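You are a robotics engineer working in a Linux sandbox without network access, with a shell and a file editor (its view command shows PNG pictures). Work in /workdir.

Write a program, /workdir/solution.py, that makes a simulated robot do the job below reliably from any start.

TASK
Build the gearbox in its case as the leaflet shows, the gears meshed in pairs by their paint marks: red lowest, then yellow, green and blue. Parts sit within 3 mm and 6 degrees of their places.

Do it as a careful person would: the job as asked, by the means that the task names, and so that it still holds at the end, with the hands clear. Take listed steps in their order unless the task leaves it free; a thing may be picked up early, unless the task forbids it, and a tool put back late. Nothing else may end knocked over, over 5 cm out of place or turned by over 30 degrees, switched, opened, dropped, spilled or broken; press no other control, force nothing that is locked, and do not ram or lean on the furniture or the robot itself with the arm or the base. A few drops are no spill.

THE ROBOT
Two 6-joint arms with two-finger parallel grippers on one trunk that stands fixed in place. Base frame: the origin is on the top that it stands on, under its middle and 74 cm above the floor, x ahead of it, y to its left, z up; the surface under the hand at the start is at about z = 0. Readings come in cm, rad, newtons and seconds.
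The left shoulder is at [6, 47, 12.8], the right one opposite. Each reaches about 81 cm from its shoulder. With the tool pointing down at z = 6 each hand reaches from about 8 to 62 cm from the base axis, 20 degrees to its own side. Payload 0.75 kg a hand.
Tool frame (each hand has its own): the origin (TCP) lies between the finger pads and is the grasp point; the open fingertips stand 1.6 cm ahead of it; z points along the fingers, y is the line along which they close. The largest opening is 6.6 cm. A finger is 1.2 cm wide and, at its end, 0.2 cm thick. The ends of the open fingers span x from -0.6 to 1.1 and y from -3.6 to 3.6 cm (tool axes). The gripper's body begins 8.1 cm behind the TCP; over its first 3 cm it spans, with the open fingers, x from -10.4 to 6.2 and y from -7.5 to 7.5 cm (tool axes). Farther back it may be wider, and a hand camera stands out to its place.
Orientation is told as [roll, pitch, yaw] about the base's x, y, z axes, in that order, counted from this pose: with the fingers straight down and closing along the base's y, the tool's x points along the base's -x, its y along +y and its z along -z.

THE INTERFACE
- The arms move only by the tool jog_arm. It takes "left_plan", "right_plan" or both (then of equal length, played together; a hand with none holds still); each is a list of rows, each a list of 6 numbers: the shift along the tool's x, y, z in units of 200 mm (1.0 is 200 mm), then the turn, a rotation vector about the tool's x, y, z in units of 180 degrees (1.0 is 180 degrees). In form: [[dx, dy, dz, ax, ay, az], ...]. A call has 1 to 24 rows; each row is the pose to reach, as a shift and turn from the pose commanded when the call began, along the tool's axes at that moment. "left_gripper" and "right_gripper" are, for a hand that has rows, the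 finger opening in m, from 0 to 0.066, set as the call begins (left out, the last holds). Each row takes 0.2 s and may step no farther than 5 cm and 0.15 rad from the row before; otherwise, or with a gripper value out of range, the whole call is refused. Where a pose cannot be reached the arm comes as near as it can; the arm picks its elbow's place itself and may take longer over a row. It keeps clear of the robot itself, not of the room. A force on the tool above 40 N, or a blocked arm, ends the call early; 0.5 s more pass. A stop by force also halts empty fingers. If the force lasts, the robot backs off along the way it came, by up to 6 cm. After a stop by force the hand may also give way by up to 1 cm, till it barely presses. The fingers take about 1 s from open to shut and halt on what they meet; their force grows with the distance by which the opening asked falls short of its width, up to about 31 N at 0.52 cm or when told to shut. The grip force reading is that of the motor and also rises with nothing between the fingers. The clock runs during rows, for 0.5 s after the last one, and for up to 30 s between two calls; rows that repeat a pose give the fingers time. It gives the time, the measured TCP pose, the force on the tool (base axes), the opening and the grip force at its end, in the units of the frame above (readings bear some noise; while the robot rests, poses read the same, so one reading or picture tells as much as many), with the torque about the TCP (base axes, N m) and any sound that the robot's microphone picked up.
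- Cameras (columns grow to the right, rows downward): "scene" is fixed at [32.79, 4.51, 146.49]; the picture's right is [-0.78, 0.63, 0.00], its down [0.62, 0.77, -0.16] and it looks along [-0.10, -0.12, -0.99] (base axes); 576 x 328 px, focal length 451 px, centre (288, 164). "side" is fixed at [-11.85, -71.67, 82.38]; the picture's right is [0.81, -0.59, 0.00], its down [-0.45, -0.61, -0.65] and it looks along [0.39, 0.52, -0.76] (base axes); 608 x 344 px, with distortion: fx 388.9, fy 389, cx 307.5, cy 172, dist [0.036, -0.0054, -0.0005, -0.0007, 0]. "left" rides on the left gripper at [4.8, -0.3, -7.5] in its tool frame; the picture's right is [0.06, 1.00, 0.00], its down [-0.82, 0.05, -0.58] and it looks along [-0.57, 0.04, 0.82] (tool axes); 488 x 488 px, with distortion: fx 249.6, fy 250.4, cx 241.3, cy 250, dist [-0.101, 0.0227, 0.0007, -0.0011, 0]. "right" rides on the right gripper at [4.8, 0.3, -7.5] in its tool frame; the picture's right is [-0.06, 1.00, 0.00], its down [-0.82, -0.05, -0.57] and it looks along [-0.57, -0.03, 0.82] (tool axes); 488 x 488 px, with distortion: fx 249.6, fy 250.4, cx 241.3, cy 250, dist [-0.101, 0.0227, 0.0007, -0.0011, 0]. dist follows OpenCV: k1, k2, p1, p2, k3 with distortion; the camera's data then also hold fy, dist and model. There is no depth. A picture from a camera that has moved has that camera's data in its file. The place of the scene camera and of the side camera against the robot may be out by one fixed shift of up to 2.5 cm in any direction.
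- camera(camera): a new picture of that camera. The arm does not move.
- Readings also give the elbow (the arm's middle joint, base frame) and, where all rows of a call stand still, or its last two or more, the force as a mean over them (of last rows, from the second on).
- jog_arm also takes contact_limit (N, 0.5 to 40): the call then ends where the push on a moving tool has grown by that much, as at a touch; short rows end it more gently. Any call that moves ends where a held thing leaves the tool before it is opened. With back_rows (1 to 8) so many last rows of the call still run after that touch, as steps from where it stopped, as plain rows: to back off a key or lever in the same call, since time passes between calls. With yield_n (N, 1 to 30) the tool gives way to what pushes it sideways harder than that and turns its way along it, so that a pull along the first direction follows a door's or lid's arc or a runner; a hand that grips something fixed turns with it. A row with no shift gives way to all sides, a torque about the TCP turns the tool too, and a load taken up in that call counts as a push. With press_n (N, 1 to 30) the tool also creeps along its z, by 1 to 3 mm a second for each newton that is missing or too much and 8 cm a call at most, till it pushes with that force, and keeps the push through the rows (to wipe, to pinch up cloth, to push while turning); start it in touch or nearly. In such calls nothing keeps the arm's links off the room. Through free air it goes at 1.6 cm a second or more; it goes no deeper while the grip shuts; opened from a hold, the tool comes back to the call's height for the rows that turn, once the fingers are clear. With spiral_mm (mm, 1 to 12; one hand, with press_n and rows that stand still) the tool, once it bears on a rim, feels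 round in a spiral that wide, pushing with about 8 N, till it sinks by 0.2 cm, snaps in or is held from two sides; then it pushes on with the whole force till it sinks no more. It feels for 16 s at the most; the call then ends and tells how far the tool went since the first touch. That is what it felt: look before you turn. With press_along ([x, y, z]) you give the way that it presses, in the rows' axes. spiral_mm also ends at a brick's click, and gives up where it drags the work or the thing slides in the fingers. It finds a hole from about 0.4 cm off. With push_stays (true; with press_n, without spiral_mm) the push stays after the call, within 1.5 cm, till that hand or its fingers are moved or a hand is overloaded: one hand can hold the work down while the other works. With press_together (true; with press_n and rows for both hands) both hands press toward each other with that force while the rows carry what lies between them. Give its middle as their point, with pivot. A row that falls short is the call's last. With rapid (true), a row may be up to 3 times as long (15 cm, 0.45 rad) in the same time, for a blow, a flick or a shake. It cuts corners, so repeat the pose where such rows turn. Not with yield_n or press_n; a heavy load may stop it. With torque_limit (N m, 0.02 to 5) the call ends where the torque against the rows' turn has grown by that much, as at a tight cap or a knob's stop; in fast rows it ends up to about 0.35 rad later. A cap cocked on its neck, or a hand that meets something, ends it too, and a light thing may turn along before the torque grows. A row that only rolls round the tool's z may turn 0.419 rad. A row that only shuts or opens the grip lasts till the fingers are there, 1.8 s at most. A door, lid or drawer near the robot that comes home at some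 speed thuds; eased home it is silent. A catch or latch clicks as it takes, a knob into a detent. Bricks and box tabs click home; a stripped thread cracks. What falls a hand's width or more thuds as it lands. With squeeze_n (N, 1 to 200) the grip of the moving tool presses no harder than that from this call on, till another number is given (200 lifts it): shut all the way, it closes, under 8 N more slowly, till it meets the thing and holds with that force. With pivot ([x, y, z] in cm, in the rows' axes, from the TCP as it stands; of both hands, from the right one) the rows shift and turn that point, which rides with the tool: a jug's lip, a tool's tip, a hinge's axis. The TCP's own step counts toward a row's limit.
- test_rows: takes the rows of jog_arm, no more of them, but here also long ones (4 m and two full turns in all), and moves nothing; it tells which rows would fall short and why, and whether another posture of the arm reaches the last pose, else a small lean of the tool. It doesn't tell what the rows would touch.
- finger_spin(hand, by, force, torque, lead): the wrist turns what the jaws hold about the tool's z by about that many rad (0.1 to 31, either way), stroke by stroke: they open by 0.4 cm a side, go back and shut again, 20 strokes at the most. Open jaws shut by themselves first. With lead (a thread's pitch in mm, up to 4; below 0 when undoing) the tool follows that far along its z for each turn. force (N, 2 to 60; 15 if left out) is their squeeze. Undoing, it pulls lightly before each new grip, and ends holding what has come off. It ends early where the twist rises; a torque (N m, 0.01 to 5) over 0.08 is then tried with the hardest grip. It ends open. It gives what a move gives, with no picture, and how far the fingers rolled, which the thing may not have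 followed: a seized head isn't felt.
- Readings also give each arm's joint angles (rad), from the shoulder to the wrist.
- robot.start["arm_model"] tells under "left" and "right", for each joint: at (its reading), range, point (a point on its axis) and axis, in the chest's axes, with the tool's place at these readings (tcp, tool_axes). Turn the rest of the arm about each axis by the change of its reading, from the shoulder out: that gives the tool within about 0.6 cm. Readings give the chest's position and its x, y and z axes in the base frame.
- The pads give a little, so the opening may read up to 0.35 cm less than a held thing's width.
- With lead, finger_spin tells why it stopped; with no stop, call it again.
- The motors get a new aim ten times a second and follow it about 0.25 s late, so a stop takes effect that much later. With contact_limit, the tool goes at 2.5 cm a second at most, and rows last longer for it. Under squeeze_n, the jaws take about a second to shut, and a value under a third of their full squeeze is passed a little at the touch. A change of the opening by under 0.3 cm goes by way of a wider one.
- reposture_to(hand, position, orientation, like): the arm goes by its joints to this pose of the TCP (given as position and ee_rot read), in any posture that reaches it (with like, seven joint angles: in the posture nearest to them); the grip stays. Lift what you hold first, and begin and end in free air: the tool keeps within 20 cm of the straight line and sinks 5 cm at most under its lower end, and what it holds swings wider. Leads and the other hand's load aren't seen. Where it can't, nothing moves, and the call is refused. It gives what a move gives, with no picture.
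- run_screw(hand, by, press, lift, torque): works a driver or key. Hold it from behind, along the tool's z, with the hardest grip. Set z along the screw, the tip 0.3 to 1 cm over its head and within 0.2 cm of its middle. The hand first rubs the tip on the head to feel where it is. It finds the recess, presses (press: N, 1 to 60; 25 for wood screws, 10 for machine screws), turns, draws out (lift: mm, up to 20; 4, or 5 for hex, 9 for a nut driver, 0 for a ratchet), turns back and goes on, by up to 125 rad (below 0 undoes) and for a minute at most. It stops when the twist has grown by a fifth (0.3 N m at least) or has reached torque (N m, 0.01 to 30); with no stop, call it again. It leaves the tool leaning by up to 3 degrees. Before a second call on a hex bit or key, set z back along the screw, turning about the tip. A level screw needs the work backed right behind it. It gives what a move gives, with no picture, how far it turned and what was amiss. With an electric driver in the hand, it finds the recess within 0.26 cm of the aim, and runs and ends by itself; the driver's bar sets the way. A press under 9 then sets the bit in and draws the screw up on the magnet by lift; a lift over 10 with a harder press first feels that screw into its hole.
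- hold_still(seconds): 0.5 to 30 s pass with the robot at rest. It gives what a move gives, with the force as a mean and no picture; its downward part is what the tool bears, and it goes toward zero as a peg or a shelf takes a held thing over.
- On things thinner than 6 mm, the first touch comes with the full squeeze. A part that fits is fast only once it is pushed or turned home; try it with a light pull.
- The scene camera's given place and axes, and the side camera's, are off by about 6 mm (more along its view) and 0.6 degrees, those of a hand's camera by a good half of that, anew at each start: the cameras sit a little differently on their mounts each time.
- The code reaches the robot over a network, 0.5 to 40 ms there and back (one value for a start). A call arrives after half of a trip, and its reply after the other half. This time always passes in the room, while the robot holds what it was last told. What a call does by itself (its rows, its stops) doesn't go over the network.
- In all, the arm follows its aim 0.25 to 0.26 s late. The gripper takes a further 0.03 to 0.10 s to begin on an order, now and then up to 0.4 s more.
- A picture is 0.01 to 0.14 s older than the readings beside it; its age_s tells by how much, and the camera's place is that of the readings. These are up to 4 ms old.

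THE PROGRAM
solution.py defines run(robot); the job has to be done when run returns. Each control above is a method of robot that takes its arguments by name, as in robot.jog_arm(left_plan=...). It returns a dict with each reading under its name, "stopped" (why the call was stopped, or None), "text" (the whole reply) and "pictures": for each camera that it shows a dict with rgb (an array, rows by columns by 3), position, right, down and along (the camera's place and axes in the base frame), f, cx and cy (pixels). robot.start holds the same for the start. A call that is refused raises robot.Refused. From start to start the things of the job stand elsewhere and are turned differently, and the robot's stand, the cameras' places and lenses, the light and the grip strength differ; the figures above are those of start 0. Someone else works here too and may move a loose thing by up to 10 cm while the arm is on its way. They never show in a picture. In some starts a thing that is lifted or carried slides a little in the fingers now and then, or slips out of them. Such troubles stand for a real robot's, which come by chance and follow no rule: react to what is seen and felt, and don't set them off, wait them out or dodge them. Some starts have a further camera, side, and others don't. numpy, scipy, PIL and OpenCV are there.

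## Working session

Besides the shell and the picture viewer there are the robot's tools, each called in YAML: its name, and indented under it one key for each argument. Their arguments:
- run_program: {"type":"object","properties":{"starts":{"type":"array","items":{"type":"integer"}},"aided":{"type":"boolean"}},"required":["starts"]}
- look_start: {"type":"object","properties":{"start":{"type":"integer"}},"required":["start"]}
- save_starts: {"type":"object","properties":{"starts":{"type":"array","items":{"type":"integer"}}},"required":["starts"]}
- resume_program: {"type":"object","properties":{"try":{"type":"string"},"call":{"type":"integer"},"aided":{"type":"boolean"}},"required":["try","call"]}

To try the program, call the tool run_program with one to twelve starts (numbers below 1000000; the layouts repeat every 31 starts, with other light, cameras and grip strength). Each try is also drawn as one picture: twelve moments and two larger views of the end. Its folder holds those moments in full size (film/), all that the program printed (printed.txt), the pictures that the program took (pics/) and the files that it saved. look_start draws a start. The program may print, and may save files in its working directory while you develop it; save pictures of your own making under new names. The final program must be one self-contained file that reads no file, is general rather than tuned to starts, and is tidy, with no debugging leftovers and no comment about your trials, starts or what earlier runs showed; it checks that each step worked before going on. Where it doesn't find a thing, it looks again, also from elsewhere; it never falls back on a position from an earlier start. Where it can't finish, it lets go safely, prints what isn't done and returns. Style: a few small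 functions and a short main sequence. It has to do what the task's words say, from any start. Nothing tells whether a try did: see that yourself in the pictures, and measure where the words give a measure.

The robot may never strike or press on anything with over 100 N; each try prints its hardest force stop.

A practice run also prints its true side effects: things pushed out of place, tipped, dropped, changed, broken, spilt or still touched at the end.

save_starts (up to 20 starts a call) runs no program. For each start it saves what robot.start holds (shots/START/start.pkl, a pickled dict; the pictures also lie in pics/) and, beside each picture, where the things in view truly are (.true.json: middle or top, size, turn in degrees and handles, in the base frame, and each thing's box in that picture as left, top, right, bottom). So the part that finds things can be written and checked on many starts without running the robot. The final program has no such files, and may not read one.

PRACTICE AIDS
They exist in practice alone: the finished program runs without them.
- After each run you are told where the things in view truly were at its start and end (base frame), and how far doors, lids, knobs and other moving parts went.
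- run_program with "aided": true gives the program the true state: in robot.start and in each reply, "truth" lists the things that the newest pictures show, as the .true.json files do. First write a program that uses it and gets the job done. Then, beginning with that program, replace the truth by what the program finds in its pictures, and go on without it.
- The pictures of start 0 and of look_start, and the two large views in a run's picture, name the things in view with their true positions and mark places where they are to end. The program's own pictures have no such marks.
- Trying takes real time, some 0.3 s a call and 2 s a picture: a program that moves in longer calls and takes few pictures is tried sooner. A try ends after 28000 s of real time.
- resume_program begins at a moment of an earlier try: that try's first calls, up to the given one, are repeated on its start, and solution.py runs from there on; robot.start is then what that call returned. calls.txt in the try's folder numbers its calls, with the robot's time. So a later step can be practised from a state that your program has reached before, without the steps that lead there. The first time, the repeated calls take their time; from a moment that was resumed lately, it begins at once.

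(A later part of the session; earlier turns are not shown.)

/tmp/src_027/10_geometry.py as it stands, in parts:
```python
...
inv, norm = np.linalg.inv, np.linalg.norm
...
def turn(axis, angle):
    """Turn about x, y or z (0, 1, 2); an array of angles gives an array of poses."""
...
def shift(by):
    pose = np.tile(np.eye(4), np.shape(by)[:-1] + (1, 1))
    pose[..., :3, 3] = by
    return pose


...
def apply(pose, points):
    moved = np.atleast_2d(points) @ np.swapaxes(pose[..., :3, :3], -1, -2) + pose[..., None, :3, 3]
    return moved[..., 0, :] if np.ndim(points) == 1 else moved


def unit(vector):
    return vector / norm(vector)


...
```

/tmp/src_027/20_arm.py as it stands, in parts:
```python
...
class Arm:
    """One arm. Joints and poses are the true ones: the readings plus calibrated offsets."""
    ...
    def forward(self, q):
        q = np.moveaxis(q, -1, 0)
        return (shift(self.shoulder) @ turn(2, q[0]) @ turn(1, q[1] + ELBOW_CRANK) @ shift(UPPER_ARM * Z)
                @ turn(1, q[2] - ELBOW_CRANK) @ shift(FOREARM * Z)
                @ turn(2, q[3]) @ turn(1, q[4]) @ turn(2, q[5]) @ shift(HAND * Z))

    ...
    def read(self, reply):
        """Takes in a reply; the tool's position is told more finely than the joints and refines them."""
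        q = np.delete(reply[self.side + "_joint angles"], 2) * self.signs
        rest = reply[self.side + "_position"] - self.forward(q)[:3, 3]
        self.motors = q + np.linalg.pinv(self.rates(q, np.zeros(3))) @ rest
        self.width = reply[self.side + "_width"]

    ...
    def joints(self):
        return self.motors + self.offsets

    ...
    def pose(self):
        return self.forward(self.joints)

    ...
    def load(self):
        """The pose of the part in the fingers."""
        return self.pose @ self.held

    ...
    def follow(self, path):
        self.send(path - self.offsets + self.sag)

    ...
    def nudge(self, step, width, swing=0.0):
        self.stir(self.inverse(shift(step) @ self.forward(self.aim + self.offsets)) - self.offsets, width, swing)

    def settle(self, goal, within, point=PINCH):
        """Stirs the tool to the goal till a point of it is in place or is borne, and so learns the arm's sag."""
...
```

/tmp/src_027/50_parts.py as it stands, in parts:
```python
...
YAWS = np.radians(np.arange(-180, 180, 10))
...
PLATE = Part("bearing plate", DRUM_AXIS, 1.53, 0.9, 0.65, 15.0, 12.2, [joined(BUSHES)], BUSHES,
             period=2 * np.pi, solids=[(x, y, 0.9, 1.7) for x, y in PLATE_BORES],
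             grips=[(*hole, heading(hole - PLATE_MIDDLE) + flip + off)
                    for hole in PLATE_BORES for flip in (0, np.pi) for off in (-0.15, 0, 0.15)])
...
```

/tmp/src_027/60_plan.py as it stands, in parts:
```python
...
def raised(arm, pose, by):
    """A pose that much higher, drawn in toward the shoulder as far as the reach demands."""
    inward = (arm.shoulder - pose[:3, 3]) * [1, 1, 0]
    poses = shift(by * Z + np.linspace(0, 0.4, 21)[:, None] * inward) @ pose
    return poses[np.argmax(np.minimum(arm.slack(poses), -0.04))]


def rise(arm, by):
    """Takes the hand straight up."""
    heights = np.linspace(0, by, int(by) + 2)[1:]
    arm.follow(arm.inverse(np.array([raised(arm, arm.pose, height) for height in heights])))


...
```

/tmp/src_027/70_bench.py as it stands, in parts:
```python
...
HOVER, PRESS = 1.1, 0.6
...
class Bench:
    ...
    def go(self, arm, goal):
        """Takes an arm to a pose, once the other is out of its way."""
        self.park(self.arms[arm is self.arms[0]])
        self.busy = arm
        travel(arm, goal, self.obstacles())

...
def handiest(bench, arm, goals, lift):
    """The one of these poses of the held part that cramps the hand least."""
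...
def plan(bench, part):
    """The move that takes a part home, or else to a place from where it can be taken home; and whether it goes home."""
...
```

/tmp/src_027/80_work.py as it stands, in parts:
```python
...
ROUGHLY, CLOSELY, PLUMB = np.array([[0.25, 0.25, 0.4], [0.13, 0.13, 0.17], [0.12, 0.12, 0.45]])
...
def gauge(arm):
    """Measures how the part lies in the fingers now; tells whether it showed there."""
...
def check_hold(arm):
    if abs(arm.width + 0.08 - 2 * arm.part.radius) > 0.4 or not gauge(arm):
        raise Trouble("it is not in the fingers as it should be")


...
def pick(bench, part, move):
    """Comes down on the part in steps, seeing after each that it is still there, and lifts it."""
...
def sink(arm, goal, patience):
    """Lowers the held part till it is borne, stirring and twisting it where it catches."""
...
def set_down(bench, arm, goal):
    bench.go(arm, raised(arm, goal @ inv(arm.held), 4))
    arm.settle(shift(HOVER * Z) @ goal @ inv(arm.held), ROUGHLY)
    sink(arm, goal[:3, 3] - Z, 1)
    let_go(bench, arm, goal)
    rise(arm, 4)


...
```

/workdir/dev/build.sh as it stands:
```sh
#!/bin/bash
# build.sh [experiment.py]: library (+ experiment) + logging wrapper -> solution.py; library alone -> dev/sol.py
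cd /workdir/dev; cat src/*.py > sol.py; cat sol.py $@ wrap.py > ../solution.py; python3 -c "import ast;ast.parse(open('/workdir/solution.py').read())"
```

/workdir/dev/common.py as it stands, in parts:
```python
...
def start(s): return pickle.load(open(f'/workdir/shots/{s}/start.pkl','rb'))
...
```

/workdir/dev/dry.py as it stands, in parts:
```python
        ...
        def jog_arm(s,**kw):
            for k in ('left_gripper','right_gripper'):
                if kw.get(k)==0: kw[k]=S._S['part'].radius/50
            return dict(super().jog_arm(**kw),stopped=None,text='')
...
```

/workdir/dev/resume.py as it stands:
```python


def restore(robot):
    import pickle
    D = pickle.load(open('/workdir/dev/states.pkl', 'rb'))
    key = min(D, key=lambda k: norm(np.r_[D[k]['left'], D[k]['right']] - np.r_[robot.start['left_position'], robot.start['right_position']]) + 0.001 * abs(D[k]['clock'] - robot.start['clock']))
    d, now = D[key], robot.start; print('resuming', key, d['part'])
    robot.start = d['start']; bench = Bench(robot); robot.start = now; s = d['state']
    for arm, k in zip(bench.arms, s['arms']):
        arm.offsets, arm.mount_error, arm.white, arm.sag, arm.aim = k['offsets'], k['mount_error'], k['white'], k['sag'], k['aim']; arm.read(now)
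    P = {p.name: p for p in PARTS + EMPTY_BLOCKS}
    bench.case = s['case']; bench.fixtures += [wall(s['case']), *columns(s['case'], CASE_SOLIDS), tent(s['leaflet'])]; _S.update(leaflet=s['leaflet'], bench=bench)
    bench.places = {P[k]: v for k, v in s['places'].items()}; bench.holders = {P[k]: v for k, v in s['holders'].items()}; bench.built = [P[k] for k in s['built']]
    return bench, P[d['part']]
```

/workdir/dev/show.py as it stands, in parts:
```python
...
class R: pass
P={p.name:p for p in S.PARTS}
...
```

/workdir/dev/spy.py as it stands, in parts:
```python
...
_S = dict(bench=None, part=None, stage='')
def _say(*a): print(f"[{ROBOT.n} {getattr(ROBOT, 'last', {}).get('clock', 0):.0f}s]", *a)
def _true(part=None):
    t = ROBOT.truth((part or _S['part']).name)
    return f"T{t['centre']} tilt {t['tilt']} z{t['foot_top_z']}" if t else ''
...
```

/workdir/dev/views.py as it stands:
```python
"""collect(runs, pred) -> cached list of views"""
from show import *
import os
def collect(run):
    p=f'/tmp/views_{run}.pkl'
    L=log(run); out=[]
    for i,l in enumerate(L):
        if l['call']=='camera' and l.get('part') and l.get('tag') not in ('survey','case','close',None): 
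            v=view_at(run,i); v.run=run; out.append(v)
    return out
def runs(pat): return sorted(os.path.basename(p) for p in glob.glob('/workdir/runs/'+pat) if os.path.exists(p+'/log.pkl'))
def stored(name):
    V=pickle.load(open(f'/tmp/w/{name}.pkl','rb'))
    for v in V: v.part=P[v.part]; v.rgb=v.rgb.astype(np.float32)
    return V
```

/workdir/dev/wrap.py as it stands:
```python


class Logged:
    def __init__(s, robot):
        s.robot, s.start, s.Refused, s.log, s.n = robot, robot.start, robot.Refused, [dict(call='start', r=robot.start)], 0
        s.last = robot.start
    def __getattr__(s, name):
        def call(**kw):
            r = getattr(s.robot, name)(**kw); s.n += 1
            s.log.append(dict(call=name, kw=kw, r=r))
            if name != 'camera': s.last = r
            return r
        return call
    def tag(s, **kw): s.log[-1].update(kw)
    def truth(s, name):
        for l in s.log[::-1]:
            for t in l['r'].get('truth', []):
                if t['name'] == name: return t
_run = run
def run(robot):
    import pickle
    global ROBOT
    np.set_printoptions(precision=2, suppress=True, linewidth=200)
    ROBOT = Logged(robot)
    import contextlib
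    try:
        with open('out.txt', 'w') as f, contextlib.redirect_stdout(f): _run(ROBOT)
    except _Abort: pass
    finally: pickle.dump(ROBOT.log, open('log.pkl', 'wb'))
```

```bash
cd /workdir/runs; blk() { awk -v p="===== $2" 'index($0,"=====")&&f{exit} index($0,p){f=1} f' $1/out.txt; }; for s in 53 54; do echo "## $s"; blk 027_start$s "large ball" | grep -v "see hover" | cut -c1-150 | sed 's/  */ /g' | head -48; done
```

```text
## 53
[135 217s] ===== large ball bearing T[33.6, -22.9, 0.6] tilt 0 z[0.0, 1.1]
[135 217s] plan right lean -0.2 roll -0.8 cost 1.6 home
[141 229s] settle 1 [ 0.03 -0.06 0. ] T[33.6, -22.9, 0.6] tilt 0 z[0.0, 1.1]
[145 234s] settle 2 [-0.04 0.05 -0.02] T[33.6, -22.9, 0.6] tilt 0 z[0.0, 1.1]
[147 236s] closed 3.87 T[33.6, -23.0, 0.6] tilt 0 z[0.0, 1.1]
 see fit 0.94 [-0.01 0.01 0. ] 
 see fit 0.94 [ 0.03 -0. -0.03] [ 0.01 -0.01 0. ]
 see fit 0.94 [ 0. 0.01 -0.01] [ 0. -0. 0.]
[155 250s] settle 3 [ 0.03 0.06 -0.03] T[42.0, -2.0, 6.3] tilt 1 z[5.7, 6.9]
[168 276s] sink [1.39 0.69 0.53 0.72 0.39 0.35 0.33 0.28 0.27 0.27 0.31 0.32] T[42.1, -1.9, 5.1] tilt 13 z[3.9, 6.2]
 see fit 0.85 [-0.63 0.05 0.65] 
 see fit 0.94 [-0.19 0.01 0.09] [-0.02 -0.2 0. ]
 see fit 0.94 [-0.22 0.02 0.13] [-0.03 -0.19 0. ]
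 see fit 0.93 [-0. 0. 0.] 
 see fit 0.93 [-0.02 0.01 0.02] [-0.01 0. -0. ]
 see fit 0.93 [-0.02 0.01 0.02] [-0.02 0.01 0. ]
 see fit 0.93 [-0. -0. -0.01] 
 see fit 0.93 [-0.03 0. 0.05] [-0.01 0.02 0. ]
 see fit 0.93 [-0.02 0. 0.03] [-0.01 0.02 0. ]
[177 291s] settle 2 [ 0.01 -0.1 0.02] T[42.0, -2.4, 6.4] tilt 1 z[5.8, 6.9]
[190 317s] sink [1.41 1.17 1. 0.69 0.62 0.38 0.38 0.34 0.33 0.33 0.34 0.35] T[42.0, -2.1, 5.1] tilt 5 z[4.3, 5.9]
 see fit 0.92 [-0.19 -0.01 0.33] 
 see fit 0.94 [-0.08 -0. 0.09] [ 0.01 -0.1 -0. ]
 see fit 0.94 [-0.08 -0. 0.07] [-0. -0.11 -0. ]
 see fit 0.94 [ 0. -0. -0.01] 
 see fit 0.94 [ 0.01 -0. -0.03] [ 0.01 -0.01 -0. ]
 see fit 0.94 [ 0. -0. -0.01] [ 0.01 -0.01 -0. ]
 see fit 0.94 [-0. 0. 0.01] 
 see fit 0.94 [-0. 0. 0.] [0. 0. 0.]
 see fit 0.94 [-0. 0. -0.] [ 0.01 0. -0. ]
[197 322s] settle 1 [-0.07 0.02 -0.04] T[41.9, -2.2, 6.2] tilt 0 z[5.7, 6.8]
[209 347s] sink [1.3 1.12 0.89 0.66 0.54 0.46 0.48 0.48 0.49 0.52 0.52] T[42.1, -2.0, 5.2] tilt 2 z[4.5, 5.8]
 see fit 0.95 [ 0.05 -0.01 -0.03] 
 see fit 0.95 [ 0.04 -0.01 -0.02] [0.01 0.01 0. ]
 see fit 0.95 [ 0.03 -0.01 0.03] [0.02 0.02 0. ]
 see fit 0.94 [0. 0. 0.] 
 see fit 0.95 [-0.02 0. 0.05] [0.01 0.02 0. ]
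 see fit 0.95 [-0. -0. 0.02] [0.01 0.01 0. ]
 see fit 0.95 [-0. -0. -0.] 
 see fit 0.95 [-0.01 -0.01 0.02] [ 0.03 0.01 -0. ]
 see fit 0.95 [-0.02 -0. 0.05] [0.01 0.02 0. ]
[219 359s] settle 4 [-0.06 0.01 0.2 ] T[42.1, -2.3, 6.5] tilt 1 z[5.9, 7.1]
[232 385s] sink [1.28 1.35 1.11 0.94 0.91 0.75 0.55 0.53 0.47 0.48 0.48 0.44] T[42.2, -2.1, 5.2] tilt 4 z[4.4, 5.9]
 see fit 0.95 [ 0.03 -0.01 0.02] 
 see fit 0.95 [ 0.01 -0.01 0.08] [0.02 0.02 0. ]
 see fit 0.95 [ 0.02 -0.01 0.07] [0.02 0.02 0. ]
 see fit 0.95 [ 0. -0. 0.] 
 see fit 0.95 [ 0.01 -0. -0.02] [ 0.01 -0. -0. ]
## 54
[133 213s] ===== large ball bearing T[27.6, -11.2, 0.6] tilt 0 z[0.0, 1.1]
[133 213s] plan right lean -0.2 roll -0.8 cost 1.6 home
[139 226s] settle 1 [ 0.04 -0.2 -0.03] T[27.6, -11.2, 0.6] tilt 0 z[0.0, 1.1]
[142 228s] settle 1 [ 0.03 -0.07 -0.03] T[27.6, -11.2, 0.6] tilt 0 z[0.0, 1.1]
[144 230s] closed 3.91 T[27.7, -11.1, 0.6] tilt 0 z[0.0, 1.1]
 see fit 0.95 [-0. -0. -0.] 
 see fit 0.95 [ 0.03 -0. -0.04] [ 0. -0.01 0. ]
 see fit 0.95 [ 0.02 -0. -0.04] [ 0. -0.01 0. ]
[150 238s] settle 1 [-0.05 0.04 -0.19] T[42.0, -2.1, 6.1] tilt 1 z[5.5, 6.7]
[162 262s] sink [0.97 1.01 0.69 0.6 0.38 0.33 0.32 0.32 0.33 0.34 0.32] T[42.1, -1.9, 5.1] tilt 12 z[4.0, 6.2]
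 see fit 0.86 [-0.6 0.06 0.64] 
 see fit 0.94 [-0.26 0.03 0.14] [-0.03 -0.18 0. ]
 see fit 0.94 [-0.21 0.01 0.08] [-0.03 -0.2 0. ]
 see fit 0.94 [ 0.02 -0.01 -0.02] 
 see fit 0.94 [-0. -0. 0.02] [-0.01 0.01 -0. ]
 see fit 0.94 [ 0.03 -0. -0.04] [-0.03 -0.01 -0. ]
 see fit 0.93 [-0.01 0. 0. ] 
 see fit 0.93 [-0.02 0. 0.02] [-0. 0. 0.]
 see fit 0.93 [-0. 0. -0.02] [-0.01 -0.01 -0. ]
[171 276s] settle 2 [-0.02 0.03 -0.03] T[42.0, -2.4, 6.3] tilt 0 z[5.7, 6.8]
[183 300s] sink [1.22 1.16 0.95 0.76 0.61 0.49 0.42 0.41 0.42 0.42 0.43] T[42.0, -2.3, 5.1] tilt 8 z[4.2, 6.0]
 see fit 0.92 [-0.18 -0.02 0.33] 
 see fit 0.94 [-0.05 -0.01 -0.01] [ 0.01 -0.15 -0.01]
 see fit 0.94 [-0.05 0. -0.02] [-0. -0.16 -0.01]
 see fit 0.94 [-0.01 0. 0.01] 
 see fit 0.94 [-0. 0. 0.] [-0.01 -0. -0. ]
 see fit 0.94 [ 0. 0. -0.] [-0. -0. -0.]
 see fit 0.95 [ 0. 0. -0.01] 
 see fit 0.95 [0. 0.01 0. ] [0. 0. 0.]
 see fit 0.95 [ 0. 0. -0.01] [-0.01 -0. -0. ]
[191 309s] settle 2 [-0. 0.03 -0.25] T[42.0, -2.2, 6.1] tilt 1 z[5.5, 6.7]
[202 331s] sink [1.07 1.06 0.89 0.65 0.61 0.48 0.46 0.48 0.47 0.45] T[42.2, -2.2, 5.2] tilt 3 z[4.5, 5.9]
 see fit 0.95 [ 0.05 -0.01 0.01] 
 see fit 0.95 [ 0.05 -0.01 0.07] [0. 0.04 0. ]
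 see fit 0.95 [ 0.04 -0.01 0.08] [0.01 0.04 0. ]
 see fit 0.95 [-0. -0. -0.] 
 see fit 0.95 [-0. -0. 0.01] [0.01 0.01 0. ]
 see fit 0.95 [-0.01 -0. 0.02] [0.02 0.02 0. ]
 see fit 0.95 [ 0. 0. -0.] 
 see fit 0.95 [-0.01 0. 0.05] [-0. 0.03 0. ]
 see fit 0.95 [-0.01 0. 0.08] [0.01 0.04 0. ]
[210 338s] settle 2 [-0.01 0.08 0.32] T[42.1, -2.3, 6.7] tilt 1 z[6.1, 7.3]
[224 367s] sink [1.55 0.75 1. 0.86 0.89 0.77 0.55 0.52 0.5 0.49 0.44 0.44 0.35] T[42.2, -2.3, 5.1] tilt 5 z[4.4, 5.9]
 see fit 0.95 [-0.01 -0.02 0.23] 
 see fit 0.96 [ 0.01 -0.02 0.1 ] [ 0. -0.08 -0. ]
 see fit 0.96 [ 0.01 -0.02 0.13] [ 0.04 -0.07 -0. ]
 see fit 0.95 [ 0. 0.01 -0. ] 
 see fit 0.95 [ 0.02 0. -0.09] [ 0.02 -0.05 -0. ]
```

```bash
cd /workdir/dev; cat x14.py; cat x18.py; python3 - <<'EOF'
import pickle
L=pickle.load(open('/workdir/runs/027_start53/log.pkl','rb'))
l=L[200]; print(l['r']['text']); print([t for t in l['r']['truth'] if 'large ball' in t['name']]); print(l['r'].keys())
EOF
```

```text
"""believed minus true place of the held part just above its entry, relative to the case, in hand axes (away from camera, along the jaws, up)"""
from views import *
np.set_printoptions(precision=2,suppress=True,linewidth=200)
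rows={}
for run in runs(sys.argv[1]+'*'):
    L=log(run); T={}; r=R(); r.start=L[0]['r']; arms={s:S.Arm(r,s) for s in('left','right')}; part=None
    end={t['name']:t for l in L for t in l['r'].get('truth',[])}
    b=np.array(end['small ball bearing']['centre'])
    if abs(b[2]-4.7)>.05: continue
    c=np.round([b[0],b[1]-2.2,0])
    for i,l in enumerate(L):
        T.update({t['name']:t for t in l['r'].get('truth',[])})
        if 'begin' in l: part=P[l['begin']]; got=[]
        if part and l['call']=='jog_arm' and got is not None:
            s='left' if 'left_plan' in l['kw'] else 'right'; w=T[part.name]
            hh={'gear':1.7,'washer':0.2}.get(part.name.split()[-1],part.height)/2
            h=w['centre'][2]-hh-part.entry
            if np.hypot(*(np.array(w['centre'])-c)[:2]-part.axis)<1 and 0.2<h<1.5 and len(l['kw'][s+'_plan'])==8 and w['tilt']<15 and part is not S.PLATE:
                st=next(x['state'] for x in L[i:] if 'state' in x); k=st['arms'][s=='right']; a=arms[s]; a.offsets=k['offsets']; a.held=k['held']; a.read(l['r'])
                e=S.apply(S.inv(st['case'])@a.load,hh*S.Z)-(np.array(w['centre'])-c); y=a.pose[:3,1]
                got.append([e@np.cross(y,S.Z),e@y,e[2],np.arcsin(a.pose[2,0]),*e[:2],(a.load[:3,2]@np.cross(y,S.Z)),(inv:=S.apply(a.held,hh*S.Z))[0],inv[2]])
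                if len(got)==2: rows.setdefault(part.name.split()[-1],[]).append(np.mean(got,0)); got=None
for k,r in rows.items():
    r=np.array(r); print(k,len(r),'mean',r.mean(0),'std',r.std(0),'fit x~lean',np.polyfit(r[:,3],r[:,0],1),'z~lean',np.polyfit(r[:,3],r[:,2],1))
print(np.array(rows['washer']))
"""x18.py RUN name a b: truth of a part, tool position, force per call"""
from views import *
L=log(sys.argv[1]); T={}
for i,l in enumerate(L[:int(sys.argv[4])]):
    T.update({t['name']:t for t in l['r'].get('truth',[])})
    if i<int(sys.argv[3]): continue
    t=T[sys.argv[2]]
    if l['call']!='jog_arm': print(i,'cam',l.get('tag')); continue
    s='left' if 'left_plan' in l['kw'] else 'right'; r=l['r']
    print(i,s,len(l['kw'][s+'_plan']),r[s+'_position'],r[s+'_wrist_force'],r[s+'_width'],t['centre'],t['tilt'],(r['stopped'] or '')[:60])
clock: 328.9
left_position: [30.05, 45.1, 24.2]
left_ee_rot: [0.024, 0.051, -0.077]
left_wrist_force: [-0.9, -0.1, -0.4]
left_torque: [0.0, 0.02, -0.02]
left_width: 4.19
left_finger_force: 0.0
left_joint angles: [0.098, -0.354, 0.0, 1.888, -0.023, 1.66, 0.017]
left_elbow: [1.19, 47.52, 43.0]
right_position: [42.04, -2.94, 6.69]
right_ee_rot: [-0.016, 0.112, -1.635]
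right_wrist_force: [-1.2, -1.5, 0.1]
right_torque: [-0.05, 0.03, 0.01]
right_width: 3.91
right_finger_force: 22.1
right_joint angles: [0.857, 0.789, 0.0, 0.89, 0.08, 1.384, 2.48]
right_elbow: [22.7, -27.7, 29.7]
right joints allow a turn about the tool's z of: [0.524, -5.411]
chest position: [0.0, 0.02, 12.8]
chest axes: [[1.0, 0.0, 0.0], [0.0, 1.0, 0.0], [0.0, 0.0, 1.0]]
[{'name': 'large ball bearing', 'centre': [42.0, -2.2, 5.5], 'size': [4.0, 4.0, 1.1], 'yaw': 39.0, 'tilt': 1, 'foot_top_z': [4.9, 6.1]}]
dict_keys(['stopped', 'text', 'clock', 'left_position', 'left_ee_rot', 'left_wrist_force', 'left_torque', 'left_width', 'left_finger_force', 'left_joint angles', 'left_elbow', 'right_position', 'right_ee_rot', 'right_wrist_force', 'right_torque', 'right_width', 'right_finger_force', 'right_joint angles', 'right_elbow', "right joints allow a turn about the tool's z of", 'chest position', 'chest axes', 'truth', 'pictures'])
```

```bash
cd /workdir/dev; cat > x19.py <<'EOF'
"""x19.py RUN a b: per stir, believed & true centre of held part vs home (case axes), lag, force"""
from views import *
np.set_printoptions(precision=2,suppress=True,linewidth=200)
def rows(run,a=0,b=10**9,only=None):
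    L=log(run); T={}; r=R(); r.start=L[0]['r']; arms={s:S.Arm(r,s) for s in('left','right')}; part=None
    end={t['name']:t for l in L for t in l['r'].get('truth',[])}
    bb=np.array(end['small ball bearing']['centre']); c=np.round([bb[0],bb[1]-2.2,0])
    for i,l in enumerate(L[:b]):
        T.update({t['name']:t for t in l['r'].get('truth',[])})
        if 'begin' in l: part=P[l['begin']]
        if i<a or not part or l['call']!='jog_arm' or (only and only not in part.name): continue
        s='left' if 'left_plan' in l['kw'] else 'right'; w=T[part.name]
        hh={'gear':1.7,'washer':0.2}.get(part.name.split()[-1],part.height)/2
        if len(l['kw'][s+'_plan'])!=8 or np.hypot(*(np.array(w['centre'])-c)[:2]-part.axis)>1.5: continue
        st=next((x['state'] for x in L[i:] if 'state' in x),None)
        if st is None: break
        k=st['arms'][s=='right']; A=arms[s]; A.offsets=k['offsets']; A.held=prev if 0 else k['held']; A.read(l['r'])
        home=np.r_[part.axis,part.seat+hh]
        yield i,s,part,S.apply(S.inv(st['case'])@A.load,hh*S.Z)-home,np.array(w['centre'])-c-home,w['tilt'],np.array(l['r'][s+'_wrist_force']),A
if __name__=='__main__':
    for i,s,part,bel,tru,tilt,f,A in rows(sys.argv[1],int(sys.argv[2]),int(sys.argv[3])): print(i,bel,tru,tilt,f,A.load[:2,2])
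EOF
python3 x19.py 027_start53 150 233 | sed 's/  */ /g'
```

```text
153 [-0.19 0.11 1.45] [-0.3 0.2 1.45] 1 [-0.7 -2.1 1.1] [-0. 0.]
154 [-0.13 -0.04 1.55] [-0.2 0.2 1.55] 1 [-0.1 -0.8 -0.8] [0. 0.01]
155 [0.03 0.06 1.64] [0. 0.2 1.65] 1 [2. 1. 0.5] [ 0. -0.01]
156 [0.01 0.03 1.39] [0. 0.2 1.45] 1 [-7.8 -9.6 -2.1] [ 0.01 -0. ]
157 [-0.07 -0.09 0.69] [-0.1 0.1 0.75] 1 [-0.1 -1.3 0.1] [0.01 0. ]
158 [ 0.05 -0.16 0.53] [0. 0. 0.55] 1 [-3. -4.3 -1.1] [0.01 0. ]
159 [ 0.12 -0.07 0.72] [0.1 0.1 0.75] 2 [-1.8 -3.3 -0.7] [ 0. -0.]
160 [-0. -0.08 0.39] [0. 0.1 0.45] 9 [-4.1 -3.5 -0.6] [ 0. -0.]
161 [0.03 0.07 0.35] [0. 0.2 0.45] 9 [-4.1 -5.9 0.8] [ 0. -0.]
162 [0.04 0.07 0.33] [0. 0.2 0.45] 9 [ 0.1 -0.2 3.3] [ 0. -0.01]
163 [0.04 0.03 0.28] [0. 0.2 0.35] 11 [-7.7 -8.4 2.3] [ 0. -0.01]
164 [0.05 0.03 0.27] [0. 0.2 0.35] 11 [-7.2 -9.8 3.5] [ 0. -0.01]
165 [0.05 0.06 0.27] [0. 0.2 0.35] 11 [-7.9 -9.4 3.6] [-0.01 -0.01]
166 [0.09 0.27 0.31] [0. 0.3 0.45] 12 [-4.3 -4.4 4.6] [-0.01 -0.02]
167 [0.08 0.3 0.32] [0. 0.3 0.45] 13 [-3.2 -5.2 4.3] [-0.02 -0.03]
176 [-0.02 0.11 1.68] [0. 0.1 1.75] 1 [3. 5.3 0.2] [-0. -0.]
177 [-0. -0.23 1.69] [ 0. -0.2 1.75] 1 [-2.5 -3.4 -0.1] [ 0. -0.]
178 [ 0.11 -0.14 1.41] [ 0.1 -0.1 1.45] 1 [3. 3.8 2.2] [ 0. -0.]
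179 [ 0.02 -0.22 1.17] [ 0. -0.2 1.25] 2 [1.6 2.2 2. ] [ 0. -0.]
180 [-0.05 -0.22 1. ] [ 0. -0.2 1.05] 3 [ -8.7 -10.9 0. ] [0. 0.]
181 [-0.08 -0.12 0.69] [-0.1 -0.1 0.75] 3 [-4.9 -6.2 -2.4] [0. 0.]
182 [-0.08 -0.16 0.62] [-0.1 -0.1 0.65] 4 [-2.6 -2.6 0. ] [0. 0.]
183 [-0.04 -0.11 0.38] [ 0. -0.1 0.45] 4 [0.7 0.6 1.8] [-0. -0.]
184 [-0.03 -0.12 0.38] [ 0. -0.1 0.45] 4 [-6.3 -7.7 -0.3] [-0. -0.]
185 [-0.02 -0.08 0.34] [ 0. -0.1 0.35] 4 [ -8.5 -10.7 0.2] [-0. -0.01]
186 [-0.01 -0.06 0.33] [0. 0. 0.35] 4 [-2.5 -3.2 3.8] [-0. -0.01]
187 [-0.04 0.01 0.33] [0. 0. 0.35] 3 [-2.7 -1.9 4.8] [-0.01 -0.01]
188 [-0.02 0.05 0.34] [0. 0.1 0.45] 3 [2.9 2.9 9.5] [-0.01 -0.02]
189 [-0.03 0.06 0.35] [0. 0.1 0.45] 5 [ 4.2 6.5 11.9] [-0.02 -0.02]
197 [-0.09 0.02 1.63] [-0.1 0. 1.55] 0 [0.6 1.7 1. ] [-0. 0.]
198 [-0.16 -0.07 1.3 ] [-0.1 -0.1 1.25] 1 [-4. -5.8 -0.4] [0. 0.01]
199 [-0.11 -0.03 1.12] [-0.1 0. 1.05] 1 [-6.5 -7.1 -1.5] [0. 0.01]
200 [0. 0.06 0.89] [0. 0. 0.85] 1 [-1.2 -1.5 0.1] [-0. 0.]
201 [-0.03 0. 0.66] [0. 0. 0.65] 1 [-6.1 -6.7 -1.8] [0. 0.]
202 [0. 0.03 0.54] [0. 0. 0.55] 1 [-1.5 -1.2 0. ] [0. 0.]
203 [-0.01 0.06 0.46] [0. 0. 0.45] 1 [-0.3 -0.6 3.3] [-0. 0.]
204 [0.01 0.07 0.48] [0. 0. 0.45] 1 [-2.6 -2.5 1.8] [-0. -0.01]
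205 [0.01 0.08 0.48] [0. 0.1 0.45] 1 [-1.4 -2. 4.9] [-0. -0.01]
206 [0.02 0.11 0.49] [0. 0.1 0.45] 1 [-0.2 -1.5 4.8] [-0.01 -0.01]
207 [0.01 0.17 0.52] [0. 0.2 0.45] 2 [-5.9 -5.2 6.2] [-0.01 -0.02]
208 [0.04 0.21 0.52] [0.1 0.2 0.55] 3 [-6.3 -5.4 6.5] [-0.01 -0.02]
216 [ 0.01 -0.23 1.37] [ 0. -0.2 1.35] 0 [-6.4 -7.9 -2.1] [0. 0.01]
217 [ 0.24 -0.02 1.76] [0.3 0. 1.75] 1 [-0.3 -0.6 0.3] [-0. 0.]
218 [ 0.26 -0.35 1.39] [ 0.3 -0.3 1.45] 0 [-0.6 -0.7 -0.8] [0. 0.01]
219 [ 0.1 -0.14 1.87] [ 0.1 -0.1 1.85] 1 [-1.7 -1.5 -1. ] [-0. -0.]
220 [ 0. -0.25 1.28] [ 0. -0.2 1.25] 1 [-5.9 -6.5 -3.1] [0. 0.]
221 [ 0.11 -0.15 1.35] [ 0.1 -0.1 1.35] 1 [ 0.9 1.5 -0.2] [-0. -0.]
222 [ 0.08 -0.2 1.11] [ 0.1 -0.2 1.15] 1 [-7.4 -7.6 -2. ] [-0. -0.]
223 [ 0.17 -0.04 0.94] [ 0.2 -0.1 0.95] 1 [-2.1 -2. 0.1] [-0. -0.01]
224 [ 0.19 -0.06 0.91] [ 0.2 -0.1 0.95] 1 [-5.4 -6.9 -0.4] [-0. -0.01]
225 [0.28 0. 0.75] [0.3 0. 0.75] 1 [1.8 2.4 1. ] [-0.01 -0.01]
226 [ 0.08 -0.17 0.55] [ 0.1 -0.2 0.55] 1 [-5.3 -4.9 -0.2] [-0. -0.01]
227 [ 0.08 -0.14 0.53] [ 0.1 -0.1 0.55] 1 [1.8 1.4 1.8] [-0.01 -0.01]
228 [ 0.06 -0.06 0.47] [0.1 0. 0.45] 1 [-8. -9.9 1.9] [-0.01 -0.01]
229 [0.09 0.05 0.48] [0.1 0.1 0.55] 2 [-0.8 -0.1 4.8] [-0.01 -0.02]
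230 [0.11 0.15 0.48] [0.1 0.2 0.55] 2 [0.6 0.7 6.4] [-0.01 -0.03]
231 [0.18 0.16 0.44] [0.2 0.1 0.55] 4 [-4.5 -4.2 3.6] [-0.03 -0.03]
```

```bash
cd /workdir; grep -l "spiral\|press_n" runs/*/calls.txt dev/*.py | head; ls dev; head -c 600 runs/027_start53/calls.txt
```

```text
dev/jf3.py
dev/jfit.py
dev/x_dither.py
att.py
build.sh
cache.py
cal_005.pkl
calls.py
cases.pkl
chk1.py
chk2.py
chk3.py
common.py
cover.py
d1.py
d2.py
det.py
dith.py
dry.py
ed.py
errfit.py
evalfind.py
fake.py
feas.py
jf2.py
jf3.py
jfit.py
kin.py
lay.py
lib0.py
lib1.py
meas.py
mont.py
offcal.py
resume.py
sfm.py
sfm_005.pkl
show.py
slide.py
sol.py
spy.py
src
states.pkl
states.py
store.py
surveys.py
t.py
t2.py
tagged.py
tr.py
views.py
wrap.py
x1.py
x10.py
x11.py
x12.py
x13.py
x14.py
x15.py
x16.py
x17.py
x18.py
x19.py
x2.py
x3.py
x4.py
x5.py
x6.py
x7.py
x8.py
x9.py
x_base.py
x_cal.py
x_dither.py
x_fit.py
x_sink.py
x_survey.py
1 3.2 s jog_arm
2 6.7 s jog_arm
3 6.7 s camera
4 11.0 s jog_arm
5 11.1 s camera
6 13.1 s jog_arm
7 13.2 s camera
8 17.6 s jog_arm
9 17.6 s camera
10 19.1 s jog_arm
11 19.1 s camera
12 24.6 s jog_arm
13 25.4 s jog_arm
14 25.4 s camera
15 27.9 s jog_arm
16 27.9 s camera
17 32.4 s jog_arm
18 32.5 s camera
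19 34.0 s jog_arm
20 34.0 s camera
21 39.6 s jog_arm
22 42.0 s jog_arm
23 45.7 s jog_arm
24 45.7 s camera
25 47.9 s jog_arm
26 48.0 s camera
27 52.6 s jog_arm
28 52.6 s camera
29 54.6 s jog_arm
30 54.6 s camera
31 60.3 s jog_arm
32 61.1 s jog_arm
33 61.1 s camera
34 63.8 s jog_arm
35 63.8 s came
```

```bash
cd /workdir/dev; python3 states.py '027_start5[1345]' | cut -c1-260; python3 states.py 027_start34 | cut -c1-260; cat states.py | head -20; cat > x_sink.py <<'EOF'


def run(robot):
    if 'left_position' not in robot.start: robot.start = robot.hold_still(seconds=0.5)
    bench, part = restore(robot); _S['part'] = part
    lift = part.entry - part.seat + HOVER; t0 = robot.start['clock']
    move, _ = plan(bench, part); pick(bench, part, move); arm = move.arm
    for off in [(0, 0), (0.15, 0), (-0.15, 0), (0, 0.15), (0, -0.15), (0, 0), (0.1, 0.1)]:
        if ROBOT.last['clock'] > t0 + 220: break
        try:
            goal = handiest(bench, arm, bench.home(part) @ turn(2, YAWS * (part is not PLATE)), lift)
            hover = shift(lift * Z) @ goal
            bench.go(arm, raised(arm, hover @ inv(arm.held), 1)); check_hold(arm)
            offset = off[0] * np.cross(arm.pose[:3, 1], Z) + off[1] * arm.pose[:3, 1] * [1, 1, 0]
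            arm.settle(shift(offset - 0.6 * Z) @ hover @ inv(arm.held), PLUMB, arm.held[:3, 3])
            print('TRY', off, 'aim-motors', arm.forward(arm.aim)[:3, 3] - arm.forward(arm.motors)[:3, 3])
            down = (arm.forward(arm.aim + arm.offsets)[:3, :3].T @ -Z).tolist()
            r = robot.jog_arm(**{arm.side + '_plan': [[0] * 6] * 2}, press_n=10, spiral_mm=5, press_along=down); arm.read(r)
            _say('SPIRAL', r['stopped'], [l for l in r['text'].split('\n') if not l.startswith(('left', 'right_', 'chest', 'clock', 'right joints'))], r[arm.side + '_wrist_force'], arm.load[:3, 3] - goal[:3, 3], _true())
            arm.aim = arm.motors
            gauge(arm)
            rise(arm, max(hover[2, 3] + 1.5 - arm.load[2, 3], 1))
            print('after rise aim-motors', arm.forward(arm.aim)[:3, 3] - arm.forward(arm.motors)[:3, 3])
        except Trouble as t:
            print('trouble', t); break
EOF
./build.sh spy.py resume.py x_sink.py
```

```text
027_start51 sbb:99 lbb:133 os:190 is:222 rig:256 rog:329 yog:368 yig:402 gig:446 gog:482 bog:514 big:545 ssw:580 lsw:618 sd:655 bp:807
027_start53 sbb:99 lbb:135 os:349 is:385 rig:418 rog:455 yog:495 yig:530 gig:567 gog:601 bog:639 big:670 ssw:708 lsw:744 sd:777 bp:812
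027_start54 sbb:99 lbb:133 os:389 is:422 rig:473 rog:525 yog:565 yig:602 gig:640 gog:675 bog:709 big:739 ssw:773 lsw:810 sd:844 bp:914
027_start55 sbb:120 lbb:154 os:206 is:239 rig:275 rog:315 yog:357 yig:396 gig:434 gog:470 bog:505 big:537 ssw:574 lsw:613 sd:645
027_start34 sbb:100 lbb:168 os:251 is:290 rig:325 rog:365 yog:430 yig:539 gig:575 gog:631 bog:662 big:692 ssw:723 lsw:756 sd:788 bp:821
"""states.py RUNPAT: bench states at each part's begin, by clock -> /workdir/dev/states.pkl"""
from views import *
p='/workdir/dev/states.pkl'; D=pickle.load(open(p,'rb')) if os.path.exists(p) else {}
for run in runs(sys.argv[1]+'*'):
    L=log(run); s0=dict(L[0]['r']); s0['pictures']={k:{a:b for a,b in v.items() if a!='rgb'} for k,v in s0['pictures'].items()}; out=[]
    for i,l in enumerate(L):
        if l['call']=='jog_arm': last=l['r']
        if 'begin' in l: D[(run,i)]=dict(clock=last['clock'],left=last['left_position'],right=last['right_position'],start=s0,state=l['state'],part=l['begin']); out.append(''.join(w[0] for w in l['begin'].replace('marked ','').split())+':%d'%i)
    print(run,*out)
pickle.dump(D,open(p,'wb'))
```

```bash
cd /workdir/dev; sed -i 's/^bench.places = {P/&/' resume.py; sed -n 132,137p ../runs/027_start53/calls.txt
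```

```text
132 215.0 s camera
133 216.1 s jog_arm
134 217.2 s jog_arm
135 217.3 s camera
136 221.9 s jog_arm
137 225.1 s jog_arm
```

resume_program:
  try: "027_start53"
  call: 134
  aided: true

```text
start 53: the program ran to its end; ended at 307 s after 37 calls; force stops 0; side effects: gb output bearing is still touched; picture: runs/028_start53/film.png
truly, at the start (base frame, cm): small ball bearing middle [29.7, 24.3, 0.6], turned 53.0 degrees; input shaft middle [53.0, 10.9, 7.0], turned -71.0 degrees; red marked input gear middle [43.2, 19.0, 0.9], turned 130.0 degrees; yellow marked input gear middle [29.3, 13.6, 0.9], turned 105.0 degrees; green marked input gear middle [38.3, 31.5, 0.9], turned 97.0 degrees; blue marked input gear middle [14.5, 14.0, 0.9], turned 170.0 degrees; small shaft washer middle [45.9, 40.7, 1.5], turned -67.0 degrees; large ball bearing middle [33.6, -22.9, 0.6], turned -152.0 degrees; output shaft middle [53.3, -15.8, 6.4], turned -94.0 degrees; red marked output gear middle [17.1, -18.6, 0.9], turned 84.0 degrees; yellow marked output gear middle [49.3, -27.2, 0.9], turned -156.0 degrees; green marked output gear middle [31.2, -2.0, 0.9], turned 48.0 degrees; blue marked output gear middle [41.4, -15.8, 0.9], turned -115.0 degrees; large shaft washer middle [43.7, -41.2, 1.5], turned -105.0 degrees; selector drum middle [32.9, 48.6, 5.1], turned 36.0 degrees; bearing plate middle [55.4, -37.1, 0.5], turned 96.0 degrees
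truly, at the end (base frame, cm): small ball bearing middle [42.0, 2.2, 4.7], turned 31.0 degrees; input shaft middle [53.0, 10.9, 7.0], turned -71.0 degrees; red marked input gear middle [43.2, 19.0, 0.9], turned 130.0 degrees; yellow marked input gear middle [29.3, 13.6, 0.9], turned 105.0 degrees; green marked input gear middle [38.3, 31.5, 0.9], turned 97.0 degrees; blue marked input gear middle [14.5, 14.0, 0.9], turned 170.0 degrees; small shaft washer middle [45.9, 40.7, 1.5], turned -67.0 degrees; large ball bearing middle [44.4, -4.7, 8.0], turned 42.0 degrees; output shaft middle [53.3, -15.8, 6.4], turned -94.0 degrees; red marked output gear middle [17.1, -18.6, 0.9], turned 84.0 degrees; yellow marked output gear middle [49.3, -27.2, 0.9], turned -156.0 degrees; green marked output gear middle [31.2, -2.0, 0.9], turned 48.0 degrees; blue marked output gear middle [41.4, -15.8, 0.9], turned -115.0 degrees; large shaft washer middle [43.7, -41.2, 1.5], turned -105.0 degrees; selector drum middle [32.9, 48.6, 5.1], turned 36.0 degrees; bearing plate middle [55.4, -37.1, 0.5], turned 96.0 degrees
```

```bash
cd /workdir; grep -v "see \|closed" runs/028_start53/out.txt | cut -c1-420
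```

```text
resuming ('027_start53', 135) large ball bearing
[0 217s] plan right lean -0.2 roll -0.8 cost 1.6 home
[6 229s]   settle 1 [ 0.03 -0.07  0.02] T[33.6, -22.9, 0.6] tilt 0 z[0.0, 1.1]
[10 234s]   settle 2 [ 0.    0.05 -0.07] T[33.6, -22.9, 0.6] tilt 0 z[0.0, 1.1]
[20 249s]   settle 3 [ 0.03 -0.01 -0.2 ] T[42.0, -2.1, 5.3] tilt 2 z[4.7, 6.0]
TRY (0, 0) aim-motors [0.26 0.33 1.19]
[21 267s] SPIRAL None ['the right tool went since the first touch: [-0.07, -0.01, -0.19]'] [-0.2, -6.2, 7.7] [0.03 0.08 0.31] T[42.0, -2.3, 5.1] tilt 12 z[4.0, 6.2]
after rise aim-motors [ 2.37 -1.05  2.21]
[32 287s]   settle 5 [-0.1   0.09 -0.15] T[41.9, -2.2, 5.7] tilt 0 z[5.1, 6.3]
TRY (0.15, 0) aim-motors [ 2.17 -1.39  1.64]
[33 304s] SPIRAL None ['the right tool went since the first touch: [0.19, 0.09, 0.0]'] [6.0, 9.6, 7.1] [0.2  0.19 0.34] T[42.2, -2.1, 5.2] tilt 7 z[4.3, 6.1]
after rise aim-motors [-0.06  0.94  1.98]
trouble the right hand does not reach
```

```bash
cd /workdir/dev; cat > x20.py <<'EOF'
from x19 import *
for run in runs(sys.argv[1]+'*'):
    last=None; out=[]
    def emit(l):
        i,s,part,bel,tru,tilt,f,pose,width=l
        if bel[2]>0.9: return
        tips=S.apply(pose,[[x,y*width/2,1.6] for x in(-0.3,0.8) for y in(-1,1)])[:,2].min()
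        out.append(f"{part.name[0]}{s[0]} z{tru[2]:.2f} t{tilt} tip{tips:.2f} over{tips-bel[2]-4.1:.2f}")
    for i,s,part,bel,tru,tilt,f,A in rows(run,0,500,'ball'):
        if last and i>last[0]+1: emit(last)
        last=(i,s,part,bel,tru,tilt,f,A.pose,A.width)
    emit(last); print(run[-2:],' | '.join(out))
EOF
python3 x20.py 027
```

```text
34 sl z0.05 t0 tip4.68 over0.55 | lr z0.45 t9 tip4.90 over0.47 | ll z0.05 t0 tip4.69 over0.53
36 sl z0.25 t0 tip4.71 over0.36 | lr z0.35 t7 tip4.87 over0.44 | lr z0.35 t4 tip4.83 over0.47
42 sl z0.45 t9 tip4.66 over0.14 | sl z0.35 t0 tip4.64 over0.16 | lr z0.15 t4 tip4.76 over0.52
44 sl z0.15 t1 tip4.71 over0.54 | lr z0.25 t6 tip4.85 over0.58 | lr z0.05 t1 tip4.75 over0.57
46 sl z0.15 t0 tip4.63 over0.39 | lr z0.35 t10 tip4.79 over0.37 | lr z0.25 t2 tip4.76 over0.33
48 sl z0.35 t1 tip4.76 over0.32 | lr z0.25 t1 tip4.86 over0.49
49 sl z0.15 t1 tip4.68 over0.51 | lr z0.05 t0 tip4.94 over0.87
51 sl z0.15 t1 tip4.77 over0.47 | lr z0.45 t9 tip4.80 over0.35 | lr z0.35 t1 tip4.75 over0.37
52 sl z0.25 t0 tip4.74 over0.44 | lr z0.05 t3 tip4.74 over0.57
53 sl z0.15 t4 tip4.62 over0.49 | lr z0.45 t13 tip4.81 over0.38 | lr z0.45 t5 tip4.76 over0.31 | lr z0.55 t3 tip4.77 over0.15 | lr z0.55 t4 tip4.69 over0.15 | lr z0.55 t7 tip4.71 over0.14 | lr z0.55 t6 tip4.77 over0.27 | lr z0.55 t5 tip4.71 over0.27 | lr z0.45 t13 tip4.87 over-0.06 | lr z0.35 t10 tip4.82 over0.48 | lr z0.25 t3 tip4.79 over0.49
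54 sl z0.25 t0 tip4.74 over0.45 | lr z0.45 t12 tip4.77 over0.35 | lr z0.45 t8 tip4.77 over0.25 | lr z0.55 t3 tip4.72 over0.17 | lr z0.45 t4 tip4.59 over0.15 | lr z0.55 t6 tip4.59 over-0.10 | lr z0.55 t5 tip4.62 over0.12 | lr z0.55 t5 tip4.60 over0.12 | lr z0.25 t9 tip4.84 over0.52 | lr z0.25 t6 tip4.76 over0.50 | lr z0.35 t7 tip4.76 over0.45 | lr z0.35 t2 tip4.76 over0.33
55 sl z0.25 t0 tip4.76 over0.46 | lr z0.25 t8 tip4.76 over0.46 | lr z0.15 t4 tip4.75 over0.48
```

```bash
cd /workdir/dev; cat > x_sink.py <<'EOF'


def run(robot):
    if 'left_position' not in robot.start: robot.start = robot.hold_still(seconds=0.5)
    bench, part = restore(robot); _S['part'] = part; part.pinch = 1.2
    lift = part.entry - part.seat + HOVER; t0 = robot.start['clock']; first = bench.places[part]
    def tips(arm): return apply(arm.pose, [[x, y * arm.width / 2, 1.6] for x in (-0.3, 0.8) for y in (-1, 1)])[:, 2].min()
    for off in [(0, 0), (0.15, 0), (-0.2, 0), (0, 0.15), (0, -0.15), (0, 0), (0.1, 0.1), (0, 0)]:
        try:
            move, _ = plan(bench, part); pick(bench, part, move); arm = move.arm
            goal = handiest(bench, arm, bench.home(part) @ turn(2, YAWS * (part is not PLATE)), lift)
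            hover = shift(lift * Z) @ goal
            bench.go(arm, raised(arm, hover @ inv(arm.held), 1)); check_hold(arm)
            offset = off[0] * np.cross(arm.pose[:3, 1], Z) + off[1] * arm.pose[:3, 1] * [1, 1, 0]
            arm.settle(shift(offset) @ hover @ inv(arm.held), PLUMB, arm.held[:3, 3])
            print('TRY', off, 'over %.2f' % (tips(arm) - arm.load[2, 3]))
            sink(arm, goal[:3, 3] + offset, 2)
            gauge(arm); low = arm.load[:3, 2] * [1, 1, 0]; print('    tip %.2f over %.2f' % (tips(arm), tips(arm) - arm.load[2, 3]), low)
            if norm(low) > 0.07:
                for step in (0.25 * unit(low), 0.25 * unit(low) - 0.7 * Z, 0.25 * unit(low) - 0.5 * Z):
                    arm.nudge(step, 0.33); _say('   push', _true(), 'tip %.2f' % tips(arm))
                arm.follow(arm.joints[None]); gauge(arm)
            rise(arm, max(hover[2, 3] + 0.5 - arm.load[2, 3], 1)); check_hold(arm)
            set_down(bench, arm, handiest(bench, arm, first @ turn(2, YAWS), 3.5))
        except Trouble as t:
            print('trouble', t, _true()); break
EOF
./build.sh spy.py resume.py x_sink.py
```

```text
(no output)
```

resume_program:
  try: "027_start53"
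  call: 134
  aided: true

```text
start 53: the program ran to its end; ended at 846 s after 391 calls; force stops 0; side effects: none; picture: runs/029_start53/film.png
truly, at the start (base frame, cm): small ball bearing middle [29.7, 24.3, 0.6], turned 53.0 degrees; input shaft middle [53.0, 10.9, 7.0], turned -71.0 degrees; red marked input gear middle [43.2, 19.0, 0.9], turned 130.0 degrees; yellow marked input gear middle [29.3, 13.6, 0.9], turned 105.0 degrees; green marked input gear middle [38.3, 31.5, 0.9], turned 97.0 degrees; blue marked input gear middle [14.5, 14.0, 0.9], turned 170.0 degrees; small shaft washer middle [45.9, 40.7, 1.5], turned -67.0 degrees; large ball bearing middle [33.6, -22.9, 0.6], turned -152.0 degrees; output shaft middle [53.3, -15.8, 6.4], turned -94.0 degrees; red marked output gear middle [17.1, -18.6, 0.9], turned 84.0 degrees; yellow marked output gear middle [49.3, -27.2, 0.9], turned -156.0 degrees; green marked output gear middle [31.2, -2.0, 0.9], turned 48.0 degrees; blue marked output gear middle [41.4, -15.8, 0.9], turned -115.0 degrees; large shaft washer middle [43.7, -41.2, 1.5], turned -105.0 degrees; selector drum middle [32.9, 48.6, 5.1], turned 36.0 degrees; bearing plate middle [55.4, -37.1, 0.5], turned 96.0 degrees
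truly, at the end (base frame, cm): small ball bearing middle [42.0, 2.2, 4.7], turned 33.0 degrees; input shaft middle [53.0, 10.9, 7.0], turned -71.0 degrees; red marked input gear middle [43.2, 19.0, 0.9], turned 130.0 degrees; yellow marked input gear middle [29.3, 13.6, 0.9], turned 105.0 degrees; green marked input gear middle [38.3, 31.5, 0.9], turned 97.0 degrees; blue marked input gear middle [14.5, 14.0, 0.9], turned 170.0 degrees; small shaft washer middle [45.9, 40.7, 1.5], turned -67.0 degrees; large ball bearing middle [33.6, -22.6, 0.6], turned -83.0 degrees; output shaft middle [53.3, -15.8, 6.4], turned -94.0 degrees; red marked output gear middle [17.1, -18.6, 0.9], turned 84.0 degrees; yellow marked output gear middle [49.3, -27.2, 0.9], turned -156.0 degrees; green marked output gear middle [31.2, -2.0, 0.9], turned 48.0 degrees; blue marked output gear middle [41.4, -15.8, 0.9], turned -115.0 degrees; large shaft washer middle [43.7, -41.2, 1.5], turned -105.0 degrees; selector drum middle [32.9, 48.6, 5.1], turned 36.0 degrees; bearing plate middle [55.4, -37.1, 0.5], turned 96.0 degrees
```

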